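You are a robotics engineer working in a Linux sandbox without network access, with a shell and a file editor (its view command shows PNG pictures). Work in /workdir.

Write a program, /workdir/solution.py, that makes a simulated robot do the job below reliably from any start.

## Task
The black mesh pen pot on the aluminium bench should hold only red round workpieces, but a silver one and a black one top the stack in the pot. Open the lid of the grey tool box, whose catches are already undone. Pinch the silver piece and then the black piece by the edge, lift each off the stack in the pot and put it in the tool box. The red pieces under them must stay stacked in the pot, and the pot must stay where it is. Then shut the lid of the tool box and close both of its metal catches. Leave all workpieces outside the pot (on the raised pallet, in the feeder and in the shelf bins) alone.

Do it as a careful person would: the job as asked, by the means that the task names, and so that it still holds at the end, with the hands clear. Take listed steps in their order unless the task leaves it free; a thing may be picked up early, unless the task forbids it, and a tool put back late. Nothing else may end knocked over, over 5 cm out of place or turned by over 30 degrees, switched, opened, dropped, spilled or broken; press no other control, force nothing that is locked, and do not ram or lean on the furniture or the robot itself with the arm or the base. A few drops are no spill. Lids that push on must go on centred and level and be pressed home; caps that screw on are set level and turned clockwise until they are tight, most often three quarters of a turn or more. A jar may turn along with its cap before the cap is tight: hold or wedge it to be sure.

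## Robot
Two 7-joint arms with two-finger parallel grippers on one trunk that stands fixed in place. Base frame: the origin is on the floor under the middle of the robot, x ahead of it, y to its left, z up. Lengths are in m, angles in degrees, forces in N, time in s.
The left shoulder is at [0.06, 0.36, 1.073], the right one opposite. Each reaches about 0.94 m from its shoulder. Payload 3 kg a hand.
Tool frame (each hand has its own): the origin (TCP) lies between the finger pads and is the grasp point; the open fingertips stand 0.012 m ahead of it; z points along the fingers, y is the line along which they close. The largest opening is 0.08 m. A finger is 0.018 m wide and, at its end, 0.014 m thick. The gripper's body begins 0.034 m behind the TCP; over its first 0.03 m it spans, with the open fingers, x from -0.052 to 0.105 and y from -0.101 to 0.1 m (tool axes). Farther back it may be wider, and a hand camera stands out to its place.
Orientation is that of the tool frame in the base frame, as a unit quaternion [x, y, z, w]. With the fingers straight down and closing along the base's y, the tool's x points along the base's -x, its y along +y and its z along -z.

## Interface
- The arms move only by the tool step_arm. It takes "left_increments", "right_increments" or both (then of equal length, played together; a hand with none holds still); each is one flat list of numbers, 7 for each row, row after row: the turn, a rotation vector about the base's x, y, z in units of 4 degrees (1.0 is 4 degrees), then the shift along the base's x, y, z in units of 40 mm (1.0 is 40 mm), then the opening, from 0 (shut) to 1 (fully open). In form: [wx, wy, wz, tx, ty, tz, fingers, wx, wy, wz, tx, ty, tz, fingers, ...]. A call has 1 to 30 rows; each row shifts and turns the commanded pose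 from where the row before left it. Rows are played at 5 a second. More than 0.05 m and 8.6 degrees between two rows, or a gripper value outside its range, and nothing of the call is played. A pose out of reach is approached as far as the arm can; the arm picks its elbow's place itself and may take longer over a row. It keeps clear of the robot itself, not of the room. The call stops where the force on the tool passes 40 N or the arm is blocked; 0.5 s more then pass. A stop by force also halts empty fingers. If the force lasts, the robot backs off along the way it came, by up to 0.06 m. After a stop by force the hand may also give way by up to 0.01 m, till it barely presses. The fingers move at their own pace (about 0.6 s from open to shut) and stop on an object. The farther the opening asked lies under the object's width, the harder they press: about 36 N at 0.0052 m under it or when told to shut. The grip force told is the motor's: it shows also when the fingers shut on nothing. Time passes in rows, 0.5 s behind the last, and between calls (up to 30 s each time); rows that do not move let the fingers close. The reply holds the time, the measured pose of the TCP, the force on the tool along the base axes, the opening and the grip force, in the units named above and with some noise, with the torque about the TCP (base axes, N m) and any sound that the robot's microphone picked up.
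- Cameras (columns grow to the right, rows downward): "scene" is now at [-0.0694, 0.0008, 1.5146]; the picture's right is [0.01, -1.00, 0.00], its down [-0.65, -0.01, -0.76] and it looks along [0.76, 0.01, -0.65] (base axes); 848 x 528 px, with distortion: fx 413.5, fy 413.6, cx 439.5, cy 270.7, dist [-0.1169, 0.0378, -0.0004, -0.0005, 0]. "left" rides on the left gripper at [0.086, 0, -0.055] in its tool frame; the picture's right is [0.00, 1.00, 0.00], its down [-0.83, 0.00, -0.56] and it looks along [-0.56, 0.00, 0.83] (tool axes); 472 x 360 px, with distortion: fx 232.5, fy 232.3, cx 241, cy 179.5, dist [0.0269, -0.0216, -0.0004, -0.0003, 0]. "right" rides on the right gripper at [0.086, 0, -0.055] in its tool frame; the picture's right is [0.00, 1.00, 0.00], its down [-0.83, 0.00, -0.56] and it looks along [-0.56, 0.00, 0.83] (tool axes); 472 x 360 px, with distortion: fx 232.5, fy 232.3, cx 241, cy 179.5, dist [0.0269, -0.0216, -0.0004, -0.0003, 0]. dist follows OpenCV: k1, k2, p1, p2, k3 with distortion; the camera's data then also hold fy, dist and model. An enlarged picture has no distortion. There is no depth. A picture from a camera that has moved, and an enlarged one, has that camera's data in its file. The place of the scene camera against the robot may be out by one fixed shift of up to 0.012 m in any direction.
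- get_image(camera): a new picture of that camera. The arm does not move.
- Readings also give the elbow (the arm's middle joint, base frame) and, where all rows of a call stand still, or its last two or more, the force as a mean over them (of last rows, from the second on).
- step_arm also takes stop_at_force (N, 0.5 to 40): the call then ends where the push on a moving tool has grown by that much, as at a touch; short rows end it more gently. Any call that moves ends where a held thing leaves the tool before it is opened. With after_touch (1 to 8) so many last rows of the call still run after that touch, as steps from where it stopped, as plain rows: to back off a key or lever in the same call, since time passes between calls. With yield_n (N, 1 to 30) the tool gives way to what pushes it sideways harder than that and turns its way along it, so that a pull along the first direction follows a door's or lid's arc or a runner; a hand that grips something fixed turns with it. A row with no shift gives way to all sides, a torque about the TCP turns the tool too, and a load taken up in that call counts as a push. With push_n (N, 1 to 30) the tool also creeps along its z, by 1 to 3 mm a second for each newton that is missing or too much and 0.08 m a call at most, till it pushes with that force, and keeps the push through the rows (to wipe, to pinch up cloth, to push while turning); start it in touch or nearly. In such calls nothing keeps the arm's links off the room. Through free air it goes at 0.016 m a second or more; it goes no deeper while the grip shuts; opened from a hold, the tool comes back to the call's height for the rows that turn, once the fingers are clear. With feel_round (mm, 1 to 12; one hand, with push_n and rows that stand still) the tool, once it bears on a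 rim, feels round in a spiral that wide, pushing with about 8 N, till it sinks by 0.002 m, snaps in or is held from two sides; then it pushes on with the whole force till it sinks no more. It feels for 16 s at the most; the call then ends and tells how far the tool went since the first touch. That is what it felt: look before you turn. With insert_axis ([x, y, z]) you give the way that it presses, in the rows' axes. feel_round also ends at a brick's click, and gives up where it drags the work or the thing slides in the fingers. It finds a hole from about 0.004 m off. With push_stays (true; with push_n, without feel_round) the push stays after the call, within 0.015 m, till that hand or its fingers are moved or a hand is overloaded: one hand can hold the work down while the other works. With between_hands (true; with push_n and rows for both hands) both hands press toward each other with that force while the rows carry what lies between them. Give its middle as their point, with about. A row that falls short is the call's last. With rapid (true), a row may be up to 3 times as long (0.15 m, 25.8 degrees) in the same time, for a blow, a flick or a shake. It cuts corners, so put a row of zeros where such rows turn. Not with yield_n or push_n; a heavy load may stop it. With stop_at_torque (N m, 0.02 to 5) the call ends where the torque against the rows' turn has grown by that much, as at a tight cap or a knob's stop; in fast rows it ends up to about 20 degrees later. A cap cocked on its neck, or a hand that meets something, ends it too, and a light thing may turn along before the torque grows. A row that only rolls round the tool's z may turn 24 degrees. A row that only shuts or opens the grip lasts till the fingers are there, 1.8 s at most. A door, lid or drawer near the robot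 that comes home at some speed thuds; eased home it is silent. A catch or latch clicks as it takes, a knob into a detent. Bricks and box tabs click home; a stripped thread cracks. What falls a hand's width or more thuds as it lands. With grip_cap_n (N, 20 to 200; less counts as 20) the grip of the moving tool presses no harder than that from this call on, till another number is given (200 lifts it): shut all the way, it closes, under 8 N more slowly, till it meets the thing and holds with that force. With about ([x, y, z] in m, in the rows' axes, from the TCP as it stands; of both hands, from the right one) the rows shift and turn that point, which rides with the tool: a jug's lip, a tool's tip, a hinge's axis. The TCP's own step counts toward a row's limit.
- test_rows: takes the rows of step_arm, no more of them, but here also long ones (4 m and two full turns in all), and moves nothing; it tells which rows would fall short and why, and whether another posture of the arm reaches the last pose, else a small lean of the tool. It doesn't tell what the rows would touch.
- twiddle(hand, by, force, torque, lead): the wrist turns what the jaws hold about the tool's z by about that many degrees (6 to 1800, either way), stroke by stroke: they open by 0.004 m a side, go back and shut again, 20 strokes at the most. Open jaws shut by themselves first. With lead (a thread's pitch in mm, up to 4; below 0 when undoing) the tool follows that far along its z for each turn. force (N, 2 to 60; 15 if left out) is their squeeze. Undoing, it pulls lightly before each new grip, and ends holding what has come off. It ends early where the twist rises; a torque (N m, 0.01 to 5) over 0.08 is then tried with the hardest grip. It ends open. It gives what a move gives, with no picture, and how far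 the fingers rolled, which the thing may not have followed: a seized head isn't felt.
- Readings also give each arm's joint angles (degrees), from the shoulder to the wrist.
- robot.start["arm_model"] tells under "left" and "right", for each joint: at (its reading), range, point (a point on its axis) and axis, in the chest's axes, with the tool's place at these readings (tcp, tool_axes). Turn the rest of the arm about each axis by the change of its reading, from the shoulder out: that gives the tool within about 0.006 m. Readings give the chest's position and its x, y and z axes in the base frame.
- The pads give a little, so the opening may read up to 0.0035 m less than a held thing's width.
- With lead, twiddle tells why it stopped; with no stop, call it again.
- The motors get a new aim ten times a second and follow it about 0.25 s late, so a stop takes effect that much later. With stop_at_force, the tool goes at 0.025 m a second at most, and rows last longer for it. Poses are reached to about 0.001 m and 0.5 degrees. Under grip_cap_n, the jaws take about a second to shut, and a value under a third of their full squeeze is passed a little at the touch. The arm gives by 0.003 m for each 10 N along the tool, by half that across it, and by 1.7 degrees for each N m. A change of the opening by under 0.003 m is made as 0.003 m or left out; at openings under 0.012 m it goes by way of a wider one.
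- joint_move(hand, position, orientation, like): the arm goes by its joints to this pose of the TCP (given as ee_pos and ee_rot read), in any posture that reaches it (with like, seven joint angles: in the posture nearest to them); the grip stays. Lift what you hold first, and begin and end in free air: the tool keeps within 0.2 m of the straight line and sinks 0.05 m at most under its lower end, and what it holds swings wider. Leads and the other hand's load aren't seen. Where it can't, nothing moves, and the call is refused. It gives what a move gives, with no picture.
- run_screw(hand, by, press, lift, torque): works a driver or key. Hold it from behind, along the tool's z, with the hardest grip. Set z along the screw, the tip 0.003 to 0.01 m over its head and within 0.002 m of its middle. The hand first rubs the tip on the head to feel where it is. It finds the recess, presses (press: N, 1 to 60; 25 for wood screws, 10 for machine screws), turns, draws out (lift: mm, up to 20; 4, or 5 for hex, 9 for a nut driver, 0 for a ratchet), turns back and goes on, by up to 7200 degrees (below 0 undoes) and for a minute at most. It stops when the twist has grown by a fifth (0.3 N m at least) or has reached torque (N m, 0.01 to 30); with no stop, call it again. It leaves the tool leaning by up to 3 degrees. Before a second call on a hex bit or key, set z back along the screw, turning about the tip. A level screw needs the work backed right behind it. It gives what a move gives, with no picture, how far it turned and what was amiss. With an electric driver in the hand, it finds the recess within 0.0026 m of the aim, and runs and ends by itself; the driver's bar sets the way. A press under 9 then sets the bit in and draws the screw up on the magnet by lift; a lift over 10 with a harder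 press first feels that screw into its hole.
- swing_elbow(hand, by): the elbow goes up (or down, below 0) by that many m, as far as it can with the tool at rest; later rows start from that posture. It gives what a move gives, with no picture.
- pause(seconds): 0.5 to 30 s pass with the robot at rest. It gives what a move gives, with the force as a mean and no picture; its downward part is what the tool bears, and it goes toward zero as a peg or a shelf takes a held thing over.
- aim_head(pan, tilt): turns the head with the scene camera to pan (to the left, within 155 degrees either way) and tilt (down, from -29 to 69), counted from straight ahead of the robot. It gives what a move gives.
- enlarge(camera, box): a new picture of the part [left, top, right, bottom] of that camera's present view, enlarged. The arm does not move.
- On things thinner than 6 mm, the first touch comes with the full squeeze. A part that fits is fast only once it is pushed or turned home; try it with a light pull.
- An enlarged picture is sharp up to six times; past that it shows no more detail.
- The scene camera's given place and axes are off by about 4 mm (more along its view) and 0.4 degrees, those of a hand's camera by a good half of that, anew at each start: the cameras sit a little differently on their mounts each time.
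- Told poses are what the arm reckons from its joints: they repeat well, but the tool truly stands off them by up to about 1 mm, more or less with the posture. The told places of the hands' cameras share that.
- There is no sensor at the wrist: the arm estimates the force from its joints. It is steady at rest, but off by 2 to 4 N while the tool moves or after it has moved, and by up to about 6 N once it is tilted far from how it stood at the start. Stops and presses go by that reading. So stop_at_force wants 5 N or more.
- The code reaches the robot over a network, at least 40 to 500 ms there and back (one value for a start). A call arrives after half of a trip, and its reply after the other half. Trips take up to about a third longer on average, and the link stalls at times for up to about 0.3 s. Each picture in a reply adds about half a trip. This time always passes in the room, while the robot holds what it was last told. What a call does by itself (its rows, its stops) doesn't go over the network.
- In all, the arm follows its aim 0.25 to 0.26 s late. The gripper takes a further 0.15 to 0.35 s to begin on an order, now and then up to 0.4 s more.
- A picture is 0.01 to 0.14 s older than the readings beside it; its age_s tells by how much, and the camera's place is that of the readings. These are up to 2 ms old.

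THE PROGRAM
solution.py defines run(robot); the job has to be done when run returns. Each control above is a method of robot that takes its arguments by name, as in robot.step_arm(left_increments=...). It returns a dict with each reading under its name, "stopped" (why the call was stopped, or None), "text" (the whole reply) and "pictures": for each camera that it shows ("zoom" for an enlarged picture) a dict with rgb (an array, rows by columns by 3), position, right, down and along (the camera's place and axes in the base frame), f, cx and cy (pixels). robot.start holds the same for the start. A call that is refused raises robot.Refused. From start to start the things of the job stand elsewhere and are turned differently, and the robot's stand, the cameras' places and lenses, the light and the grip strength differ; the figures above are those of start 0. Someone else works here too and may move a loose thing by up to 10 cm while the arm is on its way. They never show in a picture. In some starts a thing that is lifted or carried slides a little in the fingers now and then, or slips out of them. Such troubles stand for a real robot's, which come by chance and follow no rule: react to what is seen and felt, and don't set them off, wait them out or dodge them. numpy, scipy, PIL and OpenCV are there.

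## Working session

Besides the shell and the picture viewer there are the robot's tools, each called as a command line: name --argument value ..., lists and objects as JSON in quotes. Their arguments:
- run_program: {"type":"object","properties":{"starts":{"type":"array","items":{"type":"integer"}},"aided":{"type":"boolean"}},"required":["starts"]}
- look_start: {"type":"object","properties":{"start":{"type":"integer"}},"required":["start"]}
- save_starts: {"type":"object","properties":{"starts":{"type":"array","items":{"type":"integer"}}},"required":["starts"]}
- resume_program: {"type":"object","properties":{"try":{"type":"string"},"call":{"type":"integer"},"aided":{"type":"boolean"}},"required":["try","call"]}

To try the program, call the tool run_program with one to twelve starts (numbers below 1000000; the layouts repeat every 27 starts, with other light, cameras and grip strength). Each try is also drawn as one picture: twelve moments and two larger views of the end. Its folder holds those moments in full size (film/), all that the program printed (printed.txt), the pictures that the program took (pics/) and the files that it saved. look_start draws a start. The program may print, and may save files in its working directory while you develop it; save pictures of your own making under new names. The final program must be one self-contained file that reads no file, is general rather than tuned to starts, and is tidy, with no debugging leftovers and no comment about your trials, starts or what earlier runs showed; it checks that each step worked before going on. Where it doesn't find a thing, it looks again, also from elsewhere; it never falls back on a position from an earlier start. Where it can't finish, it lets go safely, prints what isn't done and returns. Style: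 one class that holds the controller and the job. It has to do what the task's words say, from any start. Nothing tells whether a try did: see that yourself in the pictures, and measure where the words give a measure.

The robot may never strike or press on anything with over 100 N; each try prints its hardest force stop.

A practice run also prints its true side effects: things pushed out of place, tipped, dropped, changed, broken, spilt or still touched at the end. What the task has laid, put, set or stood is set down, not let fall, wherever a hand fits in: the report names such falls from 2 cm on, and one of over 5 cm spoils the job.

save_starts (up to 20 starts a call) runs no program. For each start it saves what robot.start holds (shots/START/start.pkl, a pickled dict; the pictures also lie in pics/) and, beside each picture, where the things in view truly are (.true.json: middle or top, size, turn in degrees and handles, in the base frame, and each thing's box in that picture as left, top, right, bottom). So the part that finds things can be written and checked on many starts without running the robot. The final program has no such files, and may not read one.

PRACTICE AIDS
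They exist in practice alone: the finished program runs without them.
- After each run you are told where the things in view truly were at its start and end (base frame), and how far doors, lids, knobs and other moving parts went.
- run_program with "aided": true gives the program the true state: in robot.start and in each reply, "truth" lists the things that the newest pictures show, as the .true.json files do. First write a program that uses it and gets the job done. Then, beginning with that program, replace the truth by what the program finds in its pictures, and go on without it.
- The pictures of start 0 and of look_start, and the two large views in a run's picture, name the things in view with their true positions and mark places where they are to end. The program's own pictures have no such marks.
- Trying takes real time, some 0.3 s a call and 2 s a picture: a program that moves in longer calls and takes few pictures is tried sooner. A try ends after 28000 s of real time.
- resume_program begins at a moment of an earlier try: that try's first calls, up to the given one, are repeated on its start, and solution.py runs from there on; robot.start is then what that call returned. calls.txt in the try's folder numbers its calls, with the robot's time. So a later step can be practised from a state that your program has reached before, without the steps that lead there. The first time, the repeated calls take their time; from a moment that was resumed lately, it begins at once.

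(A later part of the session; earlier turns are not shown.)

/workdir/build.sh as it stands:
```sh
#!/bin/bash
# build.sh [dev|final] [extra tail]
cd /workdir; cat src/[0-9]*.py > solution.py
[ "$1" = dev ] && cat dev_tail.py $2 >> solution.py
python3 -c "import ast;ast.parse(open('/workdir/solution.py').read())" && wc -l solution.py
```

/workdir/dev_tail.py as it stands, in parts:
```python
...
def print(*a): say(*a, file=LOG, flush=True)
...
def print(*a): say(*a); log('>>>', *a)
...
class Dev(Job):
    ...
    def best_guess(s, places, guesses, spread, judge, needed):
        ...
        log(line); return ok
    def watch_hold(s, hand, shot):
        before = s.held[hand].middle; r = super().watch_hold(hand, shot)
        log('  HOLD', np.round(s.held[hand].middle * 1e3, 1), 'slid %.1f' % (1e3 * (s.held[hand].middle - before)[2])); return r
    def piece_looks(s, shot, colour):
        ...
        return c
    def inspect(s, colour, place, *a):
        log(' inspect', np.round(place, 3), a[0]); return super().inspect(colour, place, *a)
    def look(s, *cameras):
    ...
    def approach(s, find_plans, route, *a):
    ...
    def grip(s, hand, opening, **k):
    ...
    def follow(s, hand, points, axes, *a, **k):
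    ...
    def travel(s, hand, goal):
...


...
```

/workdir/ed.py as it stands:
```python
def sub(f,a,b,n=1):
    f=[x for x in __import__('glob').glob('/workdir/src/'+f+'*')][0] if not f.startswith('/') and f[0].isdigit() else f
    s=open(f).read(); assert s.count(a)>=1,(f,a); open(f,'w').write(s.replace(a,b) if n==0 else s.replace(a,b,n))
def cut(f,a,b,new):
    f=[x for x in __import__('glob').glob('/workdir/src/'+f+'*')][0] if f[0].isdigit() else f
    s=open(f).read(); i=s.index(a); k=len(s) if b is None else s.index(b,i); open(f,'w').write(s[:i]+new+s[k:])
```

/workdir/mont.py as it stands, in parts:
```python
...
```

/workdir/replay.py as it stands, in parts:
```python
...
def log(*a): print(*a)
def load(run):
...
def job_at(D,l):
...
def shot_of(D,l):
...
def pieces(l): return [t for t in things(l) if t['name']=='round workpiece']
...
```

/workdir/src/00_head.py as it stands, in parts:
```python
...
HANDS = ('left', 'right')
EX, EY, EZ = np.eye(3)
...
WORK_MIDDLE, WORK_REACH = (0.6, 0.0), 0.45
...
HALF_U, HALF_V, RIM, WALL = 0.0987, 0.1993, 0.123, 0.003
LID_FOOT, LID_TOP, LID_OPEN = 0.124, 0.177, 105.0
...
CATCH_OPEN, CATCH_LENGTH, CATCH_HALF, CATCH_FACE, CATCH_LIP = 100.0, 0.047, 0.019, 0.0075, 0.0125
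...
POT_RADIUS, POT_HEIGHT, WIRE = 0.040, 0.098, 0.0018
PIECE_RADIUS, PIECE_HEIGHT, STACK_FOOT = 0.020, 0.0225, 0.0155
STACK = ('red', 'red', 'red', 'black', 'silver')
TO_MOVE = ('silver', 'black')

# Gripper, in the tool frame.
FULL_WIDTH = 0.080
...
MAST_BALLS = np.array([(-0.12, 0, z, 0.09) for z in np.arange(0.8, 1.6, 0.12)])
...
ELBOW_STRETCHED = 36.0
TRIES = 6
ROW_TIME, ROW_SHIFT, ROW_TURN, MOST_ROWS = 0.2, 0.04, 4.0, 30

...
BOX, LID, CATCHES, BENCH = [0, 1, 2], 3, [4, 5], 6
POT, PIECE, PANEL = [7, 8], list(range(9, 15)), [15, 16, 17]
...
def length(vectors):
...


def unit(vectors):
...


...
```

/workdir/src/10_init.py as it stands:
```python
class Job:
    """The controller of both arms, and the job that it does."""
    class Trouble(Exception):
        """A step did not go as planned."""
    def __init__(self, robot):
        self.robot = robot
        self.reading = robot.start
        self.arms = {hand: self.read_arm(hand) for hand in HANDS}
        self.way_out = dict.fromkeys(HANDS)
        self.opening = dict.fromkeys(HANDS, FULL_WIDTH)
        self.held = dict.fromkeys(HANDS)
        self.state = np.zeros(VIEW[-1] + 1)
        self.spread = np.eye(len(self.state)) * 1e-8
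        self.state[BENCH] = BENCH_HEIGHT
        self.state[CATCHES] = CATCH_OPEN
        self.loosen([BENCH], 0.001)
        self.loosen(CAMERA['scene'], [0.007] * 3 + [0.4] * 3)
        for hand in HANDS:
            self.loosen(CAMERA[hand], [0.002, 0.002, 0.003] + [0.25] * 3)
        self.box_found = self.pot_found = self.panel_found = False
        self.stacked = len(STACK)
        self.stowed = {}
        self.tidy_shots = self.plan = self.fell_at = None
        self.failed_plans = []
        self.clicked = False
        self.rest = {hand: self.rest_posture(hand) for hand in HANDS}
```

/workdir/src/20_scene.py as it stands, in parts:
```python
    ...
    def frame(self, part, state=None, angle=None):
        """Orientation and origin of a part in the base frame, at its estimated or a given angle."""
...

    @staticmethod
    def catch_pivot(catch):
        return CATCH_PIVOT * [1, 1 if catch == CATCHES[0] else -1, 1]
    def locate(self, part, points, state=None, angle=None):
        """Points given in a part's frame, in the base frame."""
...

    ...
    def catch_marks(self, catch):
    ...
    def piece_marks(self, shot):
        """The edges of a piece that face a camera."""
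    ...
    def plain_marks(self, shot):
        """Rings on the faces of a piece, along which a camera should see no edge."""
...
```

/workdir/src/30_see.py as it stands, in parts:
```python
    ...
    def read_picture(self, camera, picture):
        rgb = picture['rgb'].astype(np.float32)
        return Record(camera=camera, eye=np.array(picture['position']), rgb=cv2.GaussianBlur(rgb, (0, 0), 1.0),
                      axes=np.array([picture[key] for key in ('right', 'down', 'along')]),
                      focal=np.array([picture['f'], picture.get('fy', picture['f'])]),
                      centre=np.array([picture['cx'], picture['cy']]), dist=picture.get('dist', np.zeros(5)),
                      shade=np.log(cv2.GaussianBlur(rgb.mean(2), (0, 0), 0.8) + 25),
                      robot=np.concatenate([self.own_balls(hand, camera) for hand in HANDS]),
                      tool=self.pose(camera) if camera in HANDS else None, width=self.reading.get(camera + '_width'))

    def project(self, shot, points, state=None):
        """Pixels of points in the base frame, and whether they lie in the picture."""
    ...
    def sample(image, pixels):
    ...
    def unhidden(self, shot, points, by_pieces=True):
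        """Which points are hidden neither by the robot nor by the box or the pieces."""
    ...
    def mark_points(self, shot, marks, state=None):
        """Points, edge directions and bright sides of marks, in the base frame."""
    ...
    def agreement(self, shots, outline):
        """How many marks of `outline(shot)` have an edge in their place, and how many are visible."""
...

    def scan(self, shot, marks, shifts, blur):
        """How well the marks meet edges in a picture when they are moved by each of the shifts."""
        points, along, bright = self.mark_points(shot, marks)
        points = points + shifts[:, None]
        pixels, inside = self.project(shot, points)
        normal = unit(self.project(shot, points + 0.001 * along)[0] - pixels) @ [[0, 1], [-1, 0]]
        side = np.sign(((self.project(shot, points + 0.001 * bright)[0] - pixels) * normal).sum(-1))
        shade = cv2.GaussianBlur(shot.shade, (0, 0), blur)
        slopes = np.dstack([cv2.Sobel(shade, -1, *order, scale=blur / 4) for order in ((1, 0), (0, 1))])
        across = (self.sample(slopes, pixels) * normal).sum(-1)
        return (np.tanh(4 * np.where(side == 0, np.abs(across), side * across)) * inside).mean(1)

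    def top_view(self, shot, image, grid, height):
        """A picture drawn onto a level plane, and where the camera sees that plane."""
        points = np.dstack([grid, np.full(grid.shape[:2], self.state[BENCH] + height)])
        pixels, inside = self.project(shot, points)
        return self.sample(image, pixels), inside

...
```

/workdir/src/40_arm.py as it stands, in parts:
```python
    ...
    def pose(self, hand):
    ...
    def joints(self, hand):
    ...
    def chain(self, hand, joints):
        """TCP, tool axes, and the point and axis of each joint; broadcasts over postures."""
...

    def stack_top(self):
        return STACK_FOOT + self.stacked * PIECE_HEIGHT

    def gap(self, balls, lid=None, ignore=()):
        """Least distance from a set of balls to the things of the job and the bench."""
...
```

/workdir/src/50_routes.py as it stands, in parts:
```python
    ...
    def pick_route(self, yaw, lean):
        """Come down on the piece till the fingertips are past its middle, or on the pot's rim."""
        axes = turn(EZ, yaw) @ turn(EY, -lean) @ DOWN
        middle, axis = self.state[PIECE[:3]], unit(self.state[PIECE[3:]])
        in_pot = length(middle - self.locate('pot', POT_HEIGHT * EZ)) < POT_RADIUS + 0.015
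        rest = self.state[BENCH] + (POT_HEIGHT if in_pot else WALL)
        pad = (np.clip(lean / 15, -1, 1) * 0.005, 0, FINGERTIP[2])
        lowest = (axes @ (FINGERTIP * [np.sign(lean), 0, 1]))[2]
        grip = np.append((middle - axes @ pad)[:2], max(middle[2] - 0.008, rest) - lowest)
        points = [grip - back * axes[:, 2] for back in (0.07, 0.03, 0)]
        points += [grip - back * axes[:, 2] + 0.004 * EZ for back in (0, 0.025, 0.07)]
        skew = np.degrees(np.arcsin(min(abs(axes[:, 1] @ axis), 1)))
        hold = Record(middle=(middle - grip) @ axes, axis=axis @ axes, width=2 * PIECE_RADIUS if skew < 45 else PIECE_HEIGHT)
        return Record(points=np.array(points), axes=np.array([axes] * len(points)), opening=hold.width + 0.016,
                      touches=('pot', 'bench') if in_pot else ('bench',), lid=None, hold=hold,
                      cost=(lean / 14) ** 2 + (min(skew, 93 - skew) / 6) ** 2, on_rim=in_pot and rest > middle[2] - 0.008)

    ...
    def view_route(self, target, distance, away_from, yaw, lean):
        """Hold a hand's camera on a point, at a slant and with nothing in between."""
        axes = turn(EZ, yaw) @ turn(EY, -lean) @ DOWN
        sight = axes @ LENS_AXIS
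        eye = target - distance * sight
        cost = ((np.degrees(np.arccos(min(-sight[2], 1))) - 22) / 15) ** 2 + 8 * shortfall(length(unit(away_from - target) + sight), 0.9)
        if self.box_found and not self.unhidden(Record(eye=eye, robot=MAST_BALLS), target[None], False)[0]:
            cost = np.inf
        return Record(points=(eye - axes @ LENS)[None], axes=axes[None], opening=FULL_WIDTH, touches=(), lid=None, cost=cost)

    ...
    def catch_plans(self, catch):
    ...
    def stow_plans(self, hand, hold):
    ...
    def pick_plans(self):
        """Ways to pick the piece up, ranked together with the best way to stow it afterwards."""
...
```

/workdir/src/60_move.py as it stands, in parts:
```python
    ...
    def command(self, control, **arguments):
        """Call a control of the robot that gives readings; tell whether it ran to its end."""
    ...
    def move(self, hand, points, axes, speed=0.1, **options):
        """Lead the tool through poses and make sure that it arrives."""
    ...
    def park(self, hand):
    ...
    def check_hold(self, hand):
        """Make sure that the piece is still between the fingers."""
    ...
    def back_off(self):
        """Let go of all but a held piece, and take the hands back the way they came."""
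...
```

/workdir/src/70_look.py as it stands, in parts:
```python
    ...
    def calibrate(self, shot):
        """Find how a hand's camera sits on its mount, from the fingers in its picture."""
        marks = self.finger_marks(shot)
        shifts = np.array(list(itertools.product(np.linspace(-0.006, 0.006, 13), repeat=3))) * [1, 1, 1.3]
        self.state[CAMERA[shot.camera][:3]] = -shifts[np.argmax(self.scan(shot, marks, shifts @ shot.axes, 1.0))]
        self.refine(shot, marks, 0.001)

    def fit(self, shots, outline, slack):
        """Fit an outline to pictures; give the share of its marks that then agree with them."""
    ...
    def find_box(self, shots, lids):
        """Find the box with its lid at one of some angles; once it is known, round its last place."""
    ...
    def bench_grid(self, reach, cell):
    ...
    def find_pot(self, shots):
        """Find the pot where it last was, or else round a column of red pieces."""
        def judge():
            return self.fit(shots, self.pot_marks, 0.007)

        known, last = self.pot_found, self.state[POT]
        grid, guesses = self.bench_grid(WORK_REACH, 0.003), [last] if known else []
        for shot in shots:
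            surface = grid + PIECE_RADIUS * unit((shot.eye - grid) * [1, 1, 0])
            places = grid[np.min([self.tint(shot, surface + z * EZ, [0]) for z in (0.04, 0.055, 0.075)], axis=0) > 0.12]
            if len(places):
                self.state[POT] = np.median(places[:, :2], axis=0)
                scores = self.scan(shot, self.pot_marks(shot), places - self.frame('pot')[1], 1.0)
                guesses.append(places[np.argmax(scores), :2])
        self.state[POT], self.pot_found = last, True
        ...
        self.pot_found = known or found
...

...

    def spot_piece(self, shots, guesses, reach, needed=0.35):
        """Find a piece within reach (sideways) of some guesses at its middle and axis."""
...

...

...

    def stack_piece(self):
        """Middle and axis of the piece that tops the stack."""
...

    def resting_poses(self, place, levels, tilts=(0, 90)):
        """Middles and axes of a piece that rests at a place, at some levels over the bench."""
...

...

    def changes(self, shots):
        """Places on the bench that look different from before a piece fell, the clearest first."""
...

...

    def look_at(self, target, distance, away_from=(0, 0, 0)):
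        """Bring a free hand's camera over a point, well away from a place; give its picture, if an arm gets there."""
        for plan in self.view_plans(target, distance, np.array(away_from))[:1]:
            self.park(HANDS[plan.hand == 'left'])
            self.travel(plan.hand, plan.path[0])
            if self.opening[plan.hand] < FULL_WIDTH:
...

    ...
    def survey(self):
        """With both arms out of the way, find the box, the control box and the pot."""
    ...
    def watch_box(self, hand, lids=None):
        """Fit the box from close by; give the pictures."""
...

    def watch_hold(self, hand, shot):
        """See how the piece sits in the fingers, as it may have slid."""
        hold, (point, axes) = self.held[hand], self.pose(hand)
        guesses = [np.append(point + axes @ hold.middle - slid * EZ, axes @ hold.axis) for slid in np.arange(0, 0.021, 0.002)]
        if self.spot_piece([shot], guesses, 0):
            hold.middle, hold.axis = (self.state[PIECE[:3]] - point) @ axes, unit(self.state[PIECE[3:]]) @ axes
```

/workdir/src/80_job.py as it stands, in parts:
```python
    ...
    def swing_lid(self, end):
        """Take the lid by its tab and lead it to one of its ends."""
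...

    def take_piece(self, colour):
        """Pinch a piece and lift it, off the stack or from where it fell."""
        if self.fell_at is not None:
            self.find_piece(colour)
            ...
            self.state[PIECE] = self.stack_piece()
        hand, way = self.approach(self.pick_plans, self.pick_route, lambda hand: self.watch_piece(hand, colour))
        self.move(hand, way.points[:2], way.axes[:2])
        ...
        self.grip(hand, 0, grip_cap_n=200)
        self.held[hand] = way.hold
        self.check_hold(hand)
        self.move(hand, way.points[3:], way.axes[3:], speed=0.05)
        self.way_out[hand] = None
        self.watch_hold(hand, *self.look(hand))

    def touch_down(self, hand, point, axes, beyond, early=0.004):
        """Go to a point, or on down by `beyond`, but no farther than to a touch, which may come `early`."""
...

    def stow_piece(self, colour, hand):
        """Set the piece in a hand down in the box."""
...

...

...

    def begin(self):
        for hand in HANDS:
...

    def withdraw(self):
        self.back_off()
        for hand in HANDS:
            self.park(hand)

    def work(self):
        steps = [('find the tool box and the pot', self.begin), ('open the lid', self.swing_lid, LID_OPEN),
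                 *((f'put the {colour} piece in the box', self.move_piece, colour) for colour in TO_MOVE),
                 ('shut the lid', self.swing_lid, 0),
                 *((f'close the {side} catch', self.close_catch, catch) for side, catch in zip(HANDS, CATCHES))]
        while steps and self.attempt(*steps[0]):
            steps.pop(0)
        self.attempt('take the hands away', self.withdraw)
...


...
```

```bash
cd /workdir; export OMP_NUM_THREADS=1; python3 - <<'E'
from ed import *
cut('30',"    def scan(","    def top_view(",'''    def slopes_at(self, shot, marks, shifts):
        """The picture's slope across and along marks when they are moved by each of the shifts."""
        points, along, bright = self.mark_points(shot, marks)
        points = points + shifts[:, None]
        pixels, inside = self.project(shot, points)
        tangent = unit(self.project(shot, points + 0.001 * along)[0] - pixels)
        normal = tangent @ [[0, 1], [-1, 0]]
        side = np.sign(((self.project(shot, points + 0.001 * bright)[0] - pixels) * normal).sum(-1))
        slopes = self.sample(shot.slopes, pixels) * inside[..., None]
        across = (slopes * normal).sum(-1)
        return np.where(side == 0, np.abs(across), side * across), (slopes * tangent).sum(-1)

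    def scan(self, shot, marks, shifts):
        """How well shifted marks meet strong edges."""
        return np.tanh(4 * self.slopes_at(shot, marks, shifts)[0]).mean(1)

    def likeness(self, shot, marks, shifts):
        """How well shifted marks run the same way as the edges under them, however faint these are."""
        across, along = np.square(self.slopes_at(shot, marks, shifts))
        return ((across - along) / (across + along + 0.02 ** 2)).mean(1)

''')
cut('30',"        rgb = picture['rgb'].astype(np.float32)","                      axes=np.array([picture[key]","""        rgb = picture['rgb'].astype(np.float32)
        shade = np.log(cv2.GaussianBlur(rgb.mean(2), (0, 0), 0.8) + 25)
        slopes = [cv2.Sobel(cv2.GaussianBlur(shade, (0, 0), 1.0), -1, *order, scale=0.25) for order in ((1, 0), (0, 1))]
        return Record(camera=camera, eye=np.array(picture['position']), rgb=cv2.GaussianBlur(rgb, (0, 0), 1.0),
""")
sub('30',"shade=np.log(cv2.GaussianBlur(rgb.mean(2), (0, 0), 0.8) + 25),","shade=shade, slopes=np.dstack(slopes),")
sub('70',"shifts @ shot.axes, 1.0))]","shifts @ shot.axes))]")
sub('70',"places - self.frame('pot')[1], 1.0)","places - self.frame('pot')[1])")
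cut('70',"    def spot_piece(","    def stack_piece(",'''    def room_for_piece(self, middles):
        """Whether a piece could be at each of some places, for all that is known to stand there."""
        beside_pot = length(middles[:, :2] - self.state[POT]) > POT_RADIUS + 0.008
        balls = np.c_[middles, np.full(len(middles), 0.005)][:, None]
        return (self.gap(balls, ignore=('pot',)) > 0) & (beside_pot | (middles[:, 2] > self.state[BENCH] + 0.06))

    def spot_piece(self, shots, guesses, reach, needed=0.35):
        """Find a piece within reach (sideways) of some guesses at its middle and axis."""
        def likeness(shifts):
            return np.mean([self.likeness(shot, self.piece_marks(shot), shifts) for shot in shots], axis=0)

        def flaws(shifts):
            slanted = 0.01 < abs(unit(self.state[PIECE[3:]])[2]) < 0.99
            rough = np.mean([self.scan(shot, self.plain_marks(shot), shifts) for shot in shots], axis=0)
            return 0.6 * rough + 0.05 * slanted + ~self.room_for_piece(self.state[PIECE[:3]] + shifts)

        def judge():
            return (self.fit(shots, self.piece_marks, 0.004) + likeness(in_place)[0]) / 2 - flaws(in_place)[0]

        before, in_place, results = self.state[PIECE], np.zeros((1, 3)), []
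        pixel = length(shots[0].eye - guesses[0][:3]) / shots[0].focal[0]
        ticks = np.linspace(-reach, reach, 2 * int(reach / max(2.5 * pixel, 0.002)) + 1)
        shifts = np.array(list(itertools.product(ticks, ticks, [0])))
        for self.state[PIECE] in guesses:
            scores = likeness(shifts)
            best = np.argsort(-scores)[:len(scores) // 10 + 1]
            scores = scores[best] - flaws(shifts[best])
            results.append((scores.max(), self.state[PIECE] + np.append(shifts[best[np.argmax(scores)]], [0, 0, 0])))
        self.state[PIECE] = before
        guesses = [guess for _, guess in sorted(results, key=lambda result: -result[0])[:10]]
        return self.best_guess(PIECE, guesses, [0.003, 0.003, 0.002] + [0.06] * 3, judge, needed)

''')
E
cat > t5.py <<'E'
from replay import *
import os
_bg=Job.best_guess
def bg(s,places,guesses,spread,judge,needed):
    s.R=[]
    def noted(): s.R.append(judge()); return s.R[-1]
    return _bg(s,places,guesses,spread,noted,needed)
Job.best_guess=bg
if sys.argv[1]=='bench':
  S=pickle.load(open('v/bench_set.pkl','rb'))
  rng=np.random.default_rng(0)
  for i,(run,D,l,t) in enumerate(S):
    if i in (4,7,8): continue
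    j=job_at(D,l); j.stowed={}; sh=shot_of(D,l); c=np.array(t['centre']); place=c[:2]+rng.uniform(-0.06,0.06,2)
    G=j.resting_poses(place,[0.002],(0,90)); t0=time.time()
    j.spot_piece([sh],G,0.08,-1); r=max(j.R); e=min((j.state[PIECE[:3]]-q['centre'] for q in pieces(l)),key=length)*1e3; tl=np.degrees(np.arccos(abs(unit(j.state[PIECE[3:]])[2])))
    j=job_at(D,l); j.stowed={k:np.array(q['centre'][:2]) for k,q in enumerate(pieces(l)) if q['centre'][2]<0.82}
    j.spot_piece([sh],G,0.08,-1)
    print(i,'%.2f false %.2f'%(r,max(j.R)),np.round(e).astype(int),'%.0f'%tl,'%.1fs'%((time.time()-t0)/2),end=' | ',flush=True)
else:
  for run in sorted(os.listdir('runs')):
    if not run.startswith(('019','020','016')): continue
    D=load(run); out=[]
    for l in D['looks']:
        if l['camera']=='scene' or l['tag'][-1]!='watch_piece': continue
        l['attrs'].pop('fallen',0); l['attrs'].setdefault('fell_at',None)
        j=job_at(D,l); sh=shot_of(D,l); j.find_pot([sh]); j.state[PIECE]=j.stack_piece(); g=j.state[PIECE]
        j.spot_piece([sh],[g],0.02,-1); out.append('%.2f(%.0f)'%(max(j.R),length(j.state[PIECE[:3]]-g[:3])*1e3))
    print(run,*out,flush=True)
E
(python3 t5.py bench > v/o1.txt 2>&1 & python3 t5.py stack > v/o2.txt 2>&1; wait); cat v/o1.txt; echo; cat v/o2.txt
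```

```text
0 0.77 false 0.22 [ 1  0 -1] 1 3.0s | 1 0.76 false 0.21 [-1 -1 -2] 1 2.9s | 2 0.75 false 0.34 [0 0 1] 1 3.1s | 3 0.63 false 0.38 [0 1 1] 0 2.6s | 5 0.65 false 0.35 [0 2 1] 1 2.6s | 6 0.68 false 0.24 [1 1 1] 1 1.7s | 9 0.77 false 0.29 [ 0 -1 -2] 1 2.3s | 10 0.78 false 0.32 [0 0 1] 1 2.7s | 11 0.75 false 0.38 [2 0 1] 0 3.7s | 12 0.78 false 0.28 [ 1 -1 -2] 1 3.3s | 13 0.73 false 0.24 [ 1 -1 -2] 1 1.8s | 14 0.51 false 0.33 [ 1 -2 -2] 0 2.2s | 15 0.71 false 0.24 [ 0  2 -2] 0 4.3s | 16 0.52 false 0.13 [ 1  0 -2] 0 1.6s | 17 0.58 false 0.44 [ 1  0 -2] 2 1.6s | 18 0.66 false 0.32 [ 2  1 -2] 2 1.9s | 19 0.64 false 0.33 [ 1 -1 -2] 2 3.4s | 20 0.50 false 0.33 [ 1 -5 -3] 0 3.9s | 21 0.65 false 0.31 [ 2  2 -2] 1 2.2s | 22 0.70 false 0.32 [ 3  2 -2] 2 2.0s | 23 0.80 false 0.22 [ 0 -1 -2] 0 3.8s | 24 0.77 false 0.28 [ 1 -1 -2] 1 2.2s | 25 0.70 false 0.35 [ 0 -1 -3] 0 2.3s | 26 0.72 false 0.32 [ 1  1 -2] 1 4.1s | 27 0.74 false 0.35 [ 2  1 -3] 1 3.4s | 28 0.76 false 0.32 [ 2  0 -3] 1 1.9s | 29 0.76 false 0.32 [ 2  0 -3] 1 2.2s | 30 0.72 false 0.29 [ 0  0 -3] 1 1.9s | 31 0.51 false 0.28 [ 0  1 -4] 1 2.3s | 32 0.54 false 0.50 [ 0  0 -2] 1 1.9s | 33 0.66 false 0.35 [ 2  1 -4] 2 2.0s | 34 0.74 false 0.34 [-2 -1 -2] 0 3.1s | 35 0.68 false 0.25 [-3  0 -2] 1 2.4s | 36 0.68 false 0.20 [-3  0 -3] 1 2.8s | 37 0.71 false 0.31 [ 0 -1 -1] 1 2.8s | 38 0.75 false 0.29 [ 0 -1 -2] 1 3.0s | 39 0.57 false 0.21 [ 0 -1 -2] 1 3.6s | 
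016_start12 0.72(1) 0.76(2)
016_start15 0.72(2) 0.72(2) 0.63(3) 0.60(2)
019_start100 0.68(1) 0.68(2) 0.67(2) 0.68(1)
019_start101 0.65(1) 0.63(2) 0.74(2) 0.73(2)
019_start102 0.85(1) 0.84(1) 0.72(1) 0.74(2)
019_start103 0.62(1) 0.74(2) 0.79(2) 0.73(2)
019_start104 0.63(1) 0.42(1) 0.38(17) 0.77(2) 0.75(1)
019_start105 0.70(0) 0.68(0) 0.78(1) 0.74(2) 0.00(28) 0.00(28)
019_start106 0.68(1) 0.69(1) 0.77(1) 0.75(2) 0.00(28) 0.00(28)
019_start107 0.85(0) 0.85(1) 0.73(2) 0.68(2)
019_start108 0.62(0) 0.69(1) 0.00(28) 0.00(28) 0.76(1) 0.71(1)
019_start109 0.75(1) 0.77(2) 0.79(2) 0.74(3)
019_start110 0.72(7) 0.51(3)
019_start111 0.58(1) 0.62(0) 0.72(2) 0.68(2)
020_start106 0.67(1) 0.69(1) 0.77(1) 0.74(2)
020_start108 0.62(0) 0.70(1) 0.71(1) 0.64(1)
```

```bash
cd /workdir; export OMP_NUM_THREADS=1; python3 - <<'E'
from ed import *
sub('00',"TO_MOVE = ('silver', 'black')\n","TO_MOVE = ('silver', 'black')\nSLANTS = (0, 18, 36, 54, 72, 90)\n")
sub('00',"TRIES = 6\n","MOST_TRIES, MOST_REPEATS = 10, 4\n")
sub('20',"    @staticmethod\n    def solids():",'''    def in_box(self, points):
        """Whether points lie in or over the box."""
        axes, origin = self.frame('body')
        return (np.abs((points - origin) @ axes)[..., :2] < [HALF_U, HALF_V]).all(-1)

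    def on_pot(self, point):
        return length(point - self.locate('pot', POT_HEIGHT * EZ)) < POT_RADIUS + 0.015

    @staticmethod
    def solids():''')
sub('40',"    def stack_top(self):",'''    def pot_balls(self):
        return np.c_[self.locate('pot', np.outer((0.02, 0.05, 0.08, 0.11), EZ)), np.full(4, POT_RADIUS + 0.008)]

    def stack_top(self):''')
sub('50',"        in_pot = length(middle - self.locate('pot', POT_HEIGHT * EZ)) < POT_RADIUS + 0.015\n","        in_pot = self.on_pot(middle)\n")
sub('50',"""        if self.box_found and not self.unhidden(Record(eye=eye, robot=MAST_BALLS), target[None], False)[0]:
""","""        blockers = self.pot_balls() if self.pot_found and length(target[:2] - self.state[POT]) > POT_RADIUS else MAST_BALLS
        if not self.unhidden(Record(eye=eye, robot=blockers), target[None], False)[0]:
""")
sub('70',"reach, needed=0.35):","reach, needed=0.38):")
sub('70',"def resting_poses(self, place, levels, tilts=(0, 90)):","def resting_poses(self, place, levels, tilts=SLANTS):")
cut('70',"    def changes(","    def look_at(",'''    def in_view(self, shots, points):
        """Which points on the bench are seen in all of some pictures that were taken from one place."""
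        seen = np.all([self.project(shot, points)[1] for shot in shots], axis=0)
        blockers = Record(eye=shots[0].eye, robot=np.vstack([shot.robot for shot in shots] + [self.pot_balls()]))
        for part in np.array_split(np.flatnonzero(seen), 10):
            seen[part] = self.unhidden(blockers, points[part])
        return seen

    def changes(self, shots):
        """Points over the bench, how much each differs from before a piece fell, and which of them are seen."""
        grid = self.bench_grid(WORK_REACH, 0.004)
        points = grid[::2, ::2].reshape(-1, 3) + 0.015 * EZ
        total = views = np.zeros(len(points))
        for pair in zip(shots, self.tidy_shots):
            now, before = (self.top_view(shot, shot.shade, grid[..., :2], 0.015)[0] for shot in pair)
            before += cv2.GaussianBlur(now - before, (0, 0), 10)
            around = np.ones((5, 5))
            change = np.maximum(np.maximum(now - cv2.dilate(before, around), cv2.erode(before, around) - now), 0)
            weight = self.in_view(pair, points) * (2 if pair[0].camera == 'scene' else 1)
            total = total + weight * cv2.GaussianBlur(np.minimum(change, 0.25), (0, 0), 3)[::2, ::2].ravel()
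            views = views + weight
        return points, total / (views + 1), (views > 0) & ~self.in_box(points)

    def inspect(self, shots, place, reach, levels, tilts=SLANTS):
        """Search a picture for a piece round a place, and make sure of it from another side."""
        if not (shots and self.spot_piece(shots, self.resting_poses(place[:2], levels, tilts), reach)):
            return False
        shots = self.look_at(self.state[PIECE[:3]], 0.2, shots[0].eye) + shots
        return (self.spot_piece(shots, self.resting_poses(self.state[PIECE[:2]], levels), 0.02, 0.45)
                and not self.piece_looks(shots[0], 'red'))

    def find_piece(self, colour):
        """Look for a piece that has fallen: on the pot, where the bench has changed, and in hidden places."""
        top = self.locate('pot', self.stack_top() * EZ)
        if length(self.fell_at[:2] - top[:2]) < 0.12:
            shots = self.look_at(top, 0.2)
            if (self.inspect(shots, top, 0.035, self.stack_top() + np.arange(-0.024, 0.017, 0.008))
                    and self.piece_looks(shots[0], colour)):
                return True
        for hand in HANDS:
            self.park(hand)
        points, change, seen = self.changes(self.look('scene', *HANDS))
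        chance = np.where(seen, 8 * change - 0.2, 0) - length(points[:, :2] - self.fell_at[:2])
        chance[seen & (change < 0.015) | ~self.room_for_piece(points)] = -np.inf
        for _ in range(10):
            best = np.argmax(chance)
            if chance[best] < -0.45:
                break
            reach, tilts = (0.035, SLANTS) if seen[best] else (0.08, (0, 90))
            shots = self.look_at(points[best], 0.16 + 1.5 * reach)
            if self.inspect(shots, points[best], reach, (0.002, 0.012), tilts):
                return True
            away = length(points - points[best])
            chance[(away < 0.035) | (away < reach) & (self.in_view(shots, points) if shots else True)] = -np.inf
        return False

''')
sub('70',"""            self.park(HANDS[plan.hand == 'left'])
""","""            self.plan = plan
            self.park(HANDS[plan.hand == 'left'])
""")
cut('70',"    def watch_hold(",None,'''    def watch_hold(self, hand, shot):
        """See how the piece sits in the fingers, as it may have slid."""
        hold, (point, axes) = self.held[hand], self.pose(hand)
        guesses = [np.append(point + axes @ hold.middle - slid * EZ, axes @ hold.axis) for slid in np.arange(0, 0.021, 0.002)]
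        if self.spot_piece([shot], guesses, 0):
            hold.middle, hold.axis = (self.state[PIECE[:3]] - point) @ axes, unit(self.state[PIECE[3:]]) @ axes

    def watch_catch(self, catch, shots):
        """See whether a catch is shut or open."""
        def judge():
            return self.fit(shots, lambda shot: self.catch_marks(catch), 0.002)

        self.best_guess([catch], (0, CATCH_OPEN), 1e-4, judge, 0.4)

''')
cut('80',"    def take_piece(","        hand, way = self.approach(self.pick_plans",'''    def take_piece(self, colour):
        """Pinch the piece in question and lift it; give the hand."""
''')
sub('80',"""        self.held[hand] = way.hold
""","""        self.held[hand], self.taken = way.hold, (self.plan.path[0], way.points[:3], way.axes[:3])
""")
sub('80',"""        self.watch_hold(hand, *self.look(hand))
""","""        self.watch_hold(hand, *self.look(hand))
""")
sub('80','"""Pinch the piece in question and lift it; give the hand."""','"""Pinch the piece in question and lift it."""')
cut('80',"    def stow_piece(","    def begin(",'''    def set_down(self, hand, points, axes):
        """Lower a held piece through poses till it stands, let go of it and go back."""
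        self.move(hand, points[:-1], axes[:-1], speed=0.06)
        self.touch_down(hand, points[-1], axes[-1], 0.004, early=PIECE_HEIGHT)
        hold, (point, tool) = self.held[hand], self.pose(hand)
        self.held[hand], self.fell_at = None, point + tool @ hold.middle
        self.grip(hand, hold.width + 0.016)
        self.move(hand, points[-2::-1], axes[-2::-1])
        self.way_out[hand] = None

    def stow_piece(self, colour, hand):
        """Set the piece in a hand down in the box."""
        def watch(_):
            self.watch_hold(hand, self.watch_box(hand)[1])

        _, way = self.approach(lambda: self.stow_plans(hand, self.held[hand]), self.stow_route, watch)
        self.set_down(hand, way.points, way.axes)
        if not self.spot_piece(self.look(hand), self.resting_poses(self.fell_at[:2], [WALL], (0, 90)), 0.025):
            raise self.Trouble('the piece is not seen where it was set down')
        self.stowed[colour], self.fell_at = self.state[PIECE[:2]], None

    def move_piece(self, colour):
        """Bring a piece into the box, from the stack or from where it fell."""
        self.swing_lid(LID_OPEN)
        self.tidy_shots = self.tidy_shots or self.survey()
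        if not any(self.held.values()):
            if self.fell_at is None:
                self.state[PIECE] = self.stack_piece()
            else:
                found = self.find_piece(colour)
                place = self.state[PIECE[:3]] if found else self.fell_at
                if self.in_box(place) and not (found and self.pick_plans()):
                    self.stowed[colour], self.fell_at = place[:2], None
                    return
                if not found:
                    raise self.Trouble(f'the {colour} piece was not found')
            self.take_piece(colour)
        self.stow_piece(colour, next(hand for hand in HANDS if self.held[hand]))

    def close_catch(self, catch):
        """Tip a catch up till it clicks."""
        self.swing_lid(0)
        if round(self.state[catch]) == 0:
            return
        hand, way = self.approach(lambda: self.catch_plans(catch), self.catch_route, self.watch_box)
        self.move(hand, way.points[:2], way.axes[:2])
        self.move(hand, way.points[2:3], way.axes[2:3], stop_at_force=10)
        self.clicked = False
        self.follow(hand, way.points[3:-1], way.axes[3:-1], stop_at_force=12)
        self.state[catch] = 0 if self.clicked else CATCH_OPEN
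        self.move(hand, way.points[-1:], way.axes[-1:])
        self.way_out[hand] = None
        if not self.clicked:
            self.watch_catch(catch, self.watch_box(hand))
        if round(self.state[catch]) != 0:
            raise self.Trouble('the catch did not take')

    def attempt(self, name, step, *arguments):
        """Do a step, after a trouble anew from a fresh survey; tell whether it was done."""
        troubles = []
        while len(troubles) < MOST_TRIES and all(troubles.count(trouble) < MOST_REPEATS for trouble in troubles):
            try:
                if troubles:
                    self.back_off()
                    self.survey()
                step(*arguments)
                return True
            except self.Trouble as trouble:
                print(f'While trying to {name}: {trouble}.')
                troubles.append(str(trouble))
                self.failed_plans += [self.plan] if self.plan else []
                self.plan = None
        return False

''')
cut('80',"    def withdraw(","    def work(",'''    def withdraw(self):
        """Put a piece that is still held back where it was taken from, and bring the arms to rest."""
        self.back_off()
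        for hand in HANDS:
            if self.held[hand]:
                posture, points, axes = self.taken
                self.travel(hand, posture)
                self.way_out[hand] = points[0], axes[0]
                self.set_down(hand, points, axes)
            self.park(hand)

''')
sub('10',"self.tidy_shots = self.plan = self.fell_at = None","self.tidy_shots = self.plan = self.taken = self.fell_at = None")
sub('/workdir/dev_tail.py',"""    def inspect(s, colour, place, *a):
        log(' inspect', np.round(place, 3), a[0]); return super().inspect(colour, place, *a)""","""    def inspect(s, shots, place, *a):
        log(' inspect', np.round(place, 3), a[0], len(shots)); return super().inspect(shots, place, *a)""")
E
cat > drop_tail.py <<'E'


_swing, _take, _move = Dev.swing, Dev.take_piece, Dev.move
def drop(s, hand):
    log('DROP at', np.round(s.pose(hand)[0], 3)); s.drop_in = None
    s.grip(hand, 0.047); s.command('pause', seconds=2); s.check_hold(hand)
def take_piece(s, colour):
    if not hasattr(s, 'rng'): s.rng = np.random.default_rng(int(abs(s.state[0]) * 1e6)); s.drops = {'silver': 1, 'black': 1}
    s.drop_in = None
    _take(s, colour)
    if s.drops[colour]:
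        s.drops[colour] -= 1; s.drop_in = s.rng.choice([s.rng.uniform(0, 0.06), s.rng.uniform(0, 0.15), s.rng.uniform(0, 0.35)])
def swing(s, hand, goal, *a):
    if s.held[hand] and s.drop_in is not None:
        q = s.joints(hand); d = length(s.chain(hand, goal)[0] - s.pose(hand)[0])
        if s.drop_in < d:
            _swing(s, hand, q + s.drop_in / d * (goal - q)); drop(s, hand)
        s.drop_in -= d
    return _swing(s, hand, goal, *a)
Dev.swing, Dev.take_piece = swing, take_piece
E
./build.sh dev drop_tail.py; cat > t6.py <<'E'
from replay import *
import os
_bg=Job.best_guess
def bg(s,places,guesses,spread,judge,needed):
    s.R=[]
    def noted(): s.R.append(judge()); return s.R[-1]
    return _bg(s,places,guesses,spread,noted,needed)
Job.best_guess=bg
for run in sorted(os.listdir('runs')):
    if not run.startswith(('019',)): continue
    D=load(run); out=[]; L=D['looks']
    for i,l in enumerate(L):
        if l['camera']!='scene' or 'close_catch' not in l['tag'] or l['tag'][-2]!='close_catch': continue
        j=job_at(D,L[i+1]); shots=[shot_of(D,x) for x in L[i:i+2]]
        c=CATCHES[int(round(j.state[5])==0)]; j.state[c]=100
        ok=j.find_box(shots,[0]); j.watch_catch(c,shots); a=j.R
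        l0=max(k for k in range(i) if L[k]['camera']=='scene'); j=job_at(D,L[l0+1]); shots=[shot_of(D,x) for x in L[l0:l0+2]]
        j.find_box(shots,[0]); j.watch_catch(c,shots)
        out.append('%s shut %.2f/%.2f open %.2f/%.2f'%(ok,*a,*j.R))
    print(run,*out,flush=True)
E
python3 t6.py
```

```text
1569 solution.py
019_start100 True shut 0.51/0.13 open 0.26/0.42 True shut 0.40/0.09 open 0.19/0.47
019_start101 True shut 0.55/0.10 open 0.41/0.47 True shut 0.52/0.13 open 0.45/0.49
019_start102 True shut 0.53/0.10 open 0.48/0.47 True shut 0.44/0.13 open 0.40/0.44
019_start103 True shut 0.45/0.12 open 0.51/0.52 True shut 0.47/0.16 open 0.34/0.40
019_start104 True shut 0.50/0.10 open 0.41/0.46 True shut 0.51/0.12 open 0.42/0.52
019_start105 True shut 0.51/0.01 open 0.24/0.52 True shut 0.54/0.12 open 0.29/0.52
019_start106 True shut 0.58/0.24 open 0.41/0.49 True shut 0.55/0.23 open 0.43/0.58
019_start107 True shut 0.55/0.08 open 0.42/0.54 True shut 0.62/0.07 open 0.32/0.56
019_start108 True shut 0.50/0.10 open 0.40/0.60 True shut 0.48/0.07 open 0.56/0.44
019_start109 True shut 0.50/0.14 open 0.40/0.57 True shut 0.51/0.25 open 0.42/0.58
019_start110
019_start111 True shut 0.50/0.20 open 0.24/0.51 True shut 0.41/0.20 open 0.23/0.48
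```

```bash
cd /workdir; export OMP_NUM_THREADS=1; python3 - <<'E'
from ed import *
cut('70',"    def watch_catch(",None,'''    def looks_shut(self, catch, shots):
        """Whether pictures show a catch flat on the box's wall, and nothing where an open one stands out."""
        shares = []
        for self.state[catch] in (0, CATCH_OPEN):
            matched, total = self.agreement(shots, lambda _: self.catch_marks(catch))
            shares.append(matched / (total + 10))
        return shares[0] > max(0.33, 1.7 * shares[1])

''')
sub('80',"""        if not self.clicked:
            self.watch_catch(catch, self.watch_box(hand))
        if round(self.state[catch]) != 0:
            raise self.Trouble('the catch did not take')
""","""        if not (self.clicked or self.looks_shut(catch, self.watch_box(hand))):
            raise self.Trouble('the catch did not take')
        self.state[catch] = 0
""")
E
sed -i 's/ok=j.find_box(shots,\[0\]); j.watch_catch(c,shots); a=j.R/ok=j.find_box(shots,[0]); a=j.looks_shut(c,shots)/; s/j.find_box(shots,\[0\]); j.watch_catch(c,shots)$/j.find_box(shots,[0]); b=j.looks_shut(c,shots)/; s/out.append(.*/out.append((bool(a),bool(b)))/' t6.py; python3 t6.py | tr '\n' ' '; ./build.sh dev drop_tail.py
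```

```text
019_start100 (True, False) (True, False) 019_start101 (True, False) (True, False) 019_start102 (True, False) (True, False) 019_start103 (True, False) (True, False) 019_start104 (True, False) (True, False) 019_start105 (True, False) (True, False) 019_start106 (True, False) (True, False) 019_start107 (True, False) (True, False) 019_start108 (True, False) (True, False) 019_start109 (True, False) (True, False) 019_start110 019_start111 (True, False) (True, False) 1569 solution.py
```

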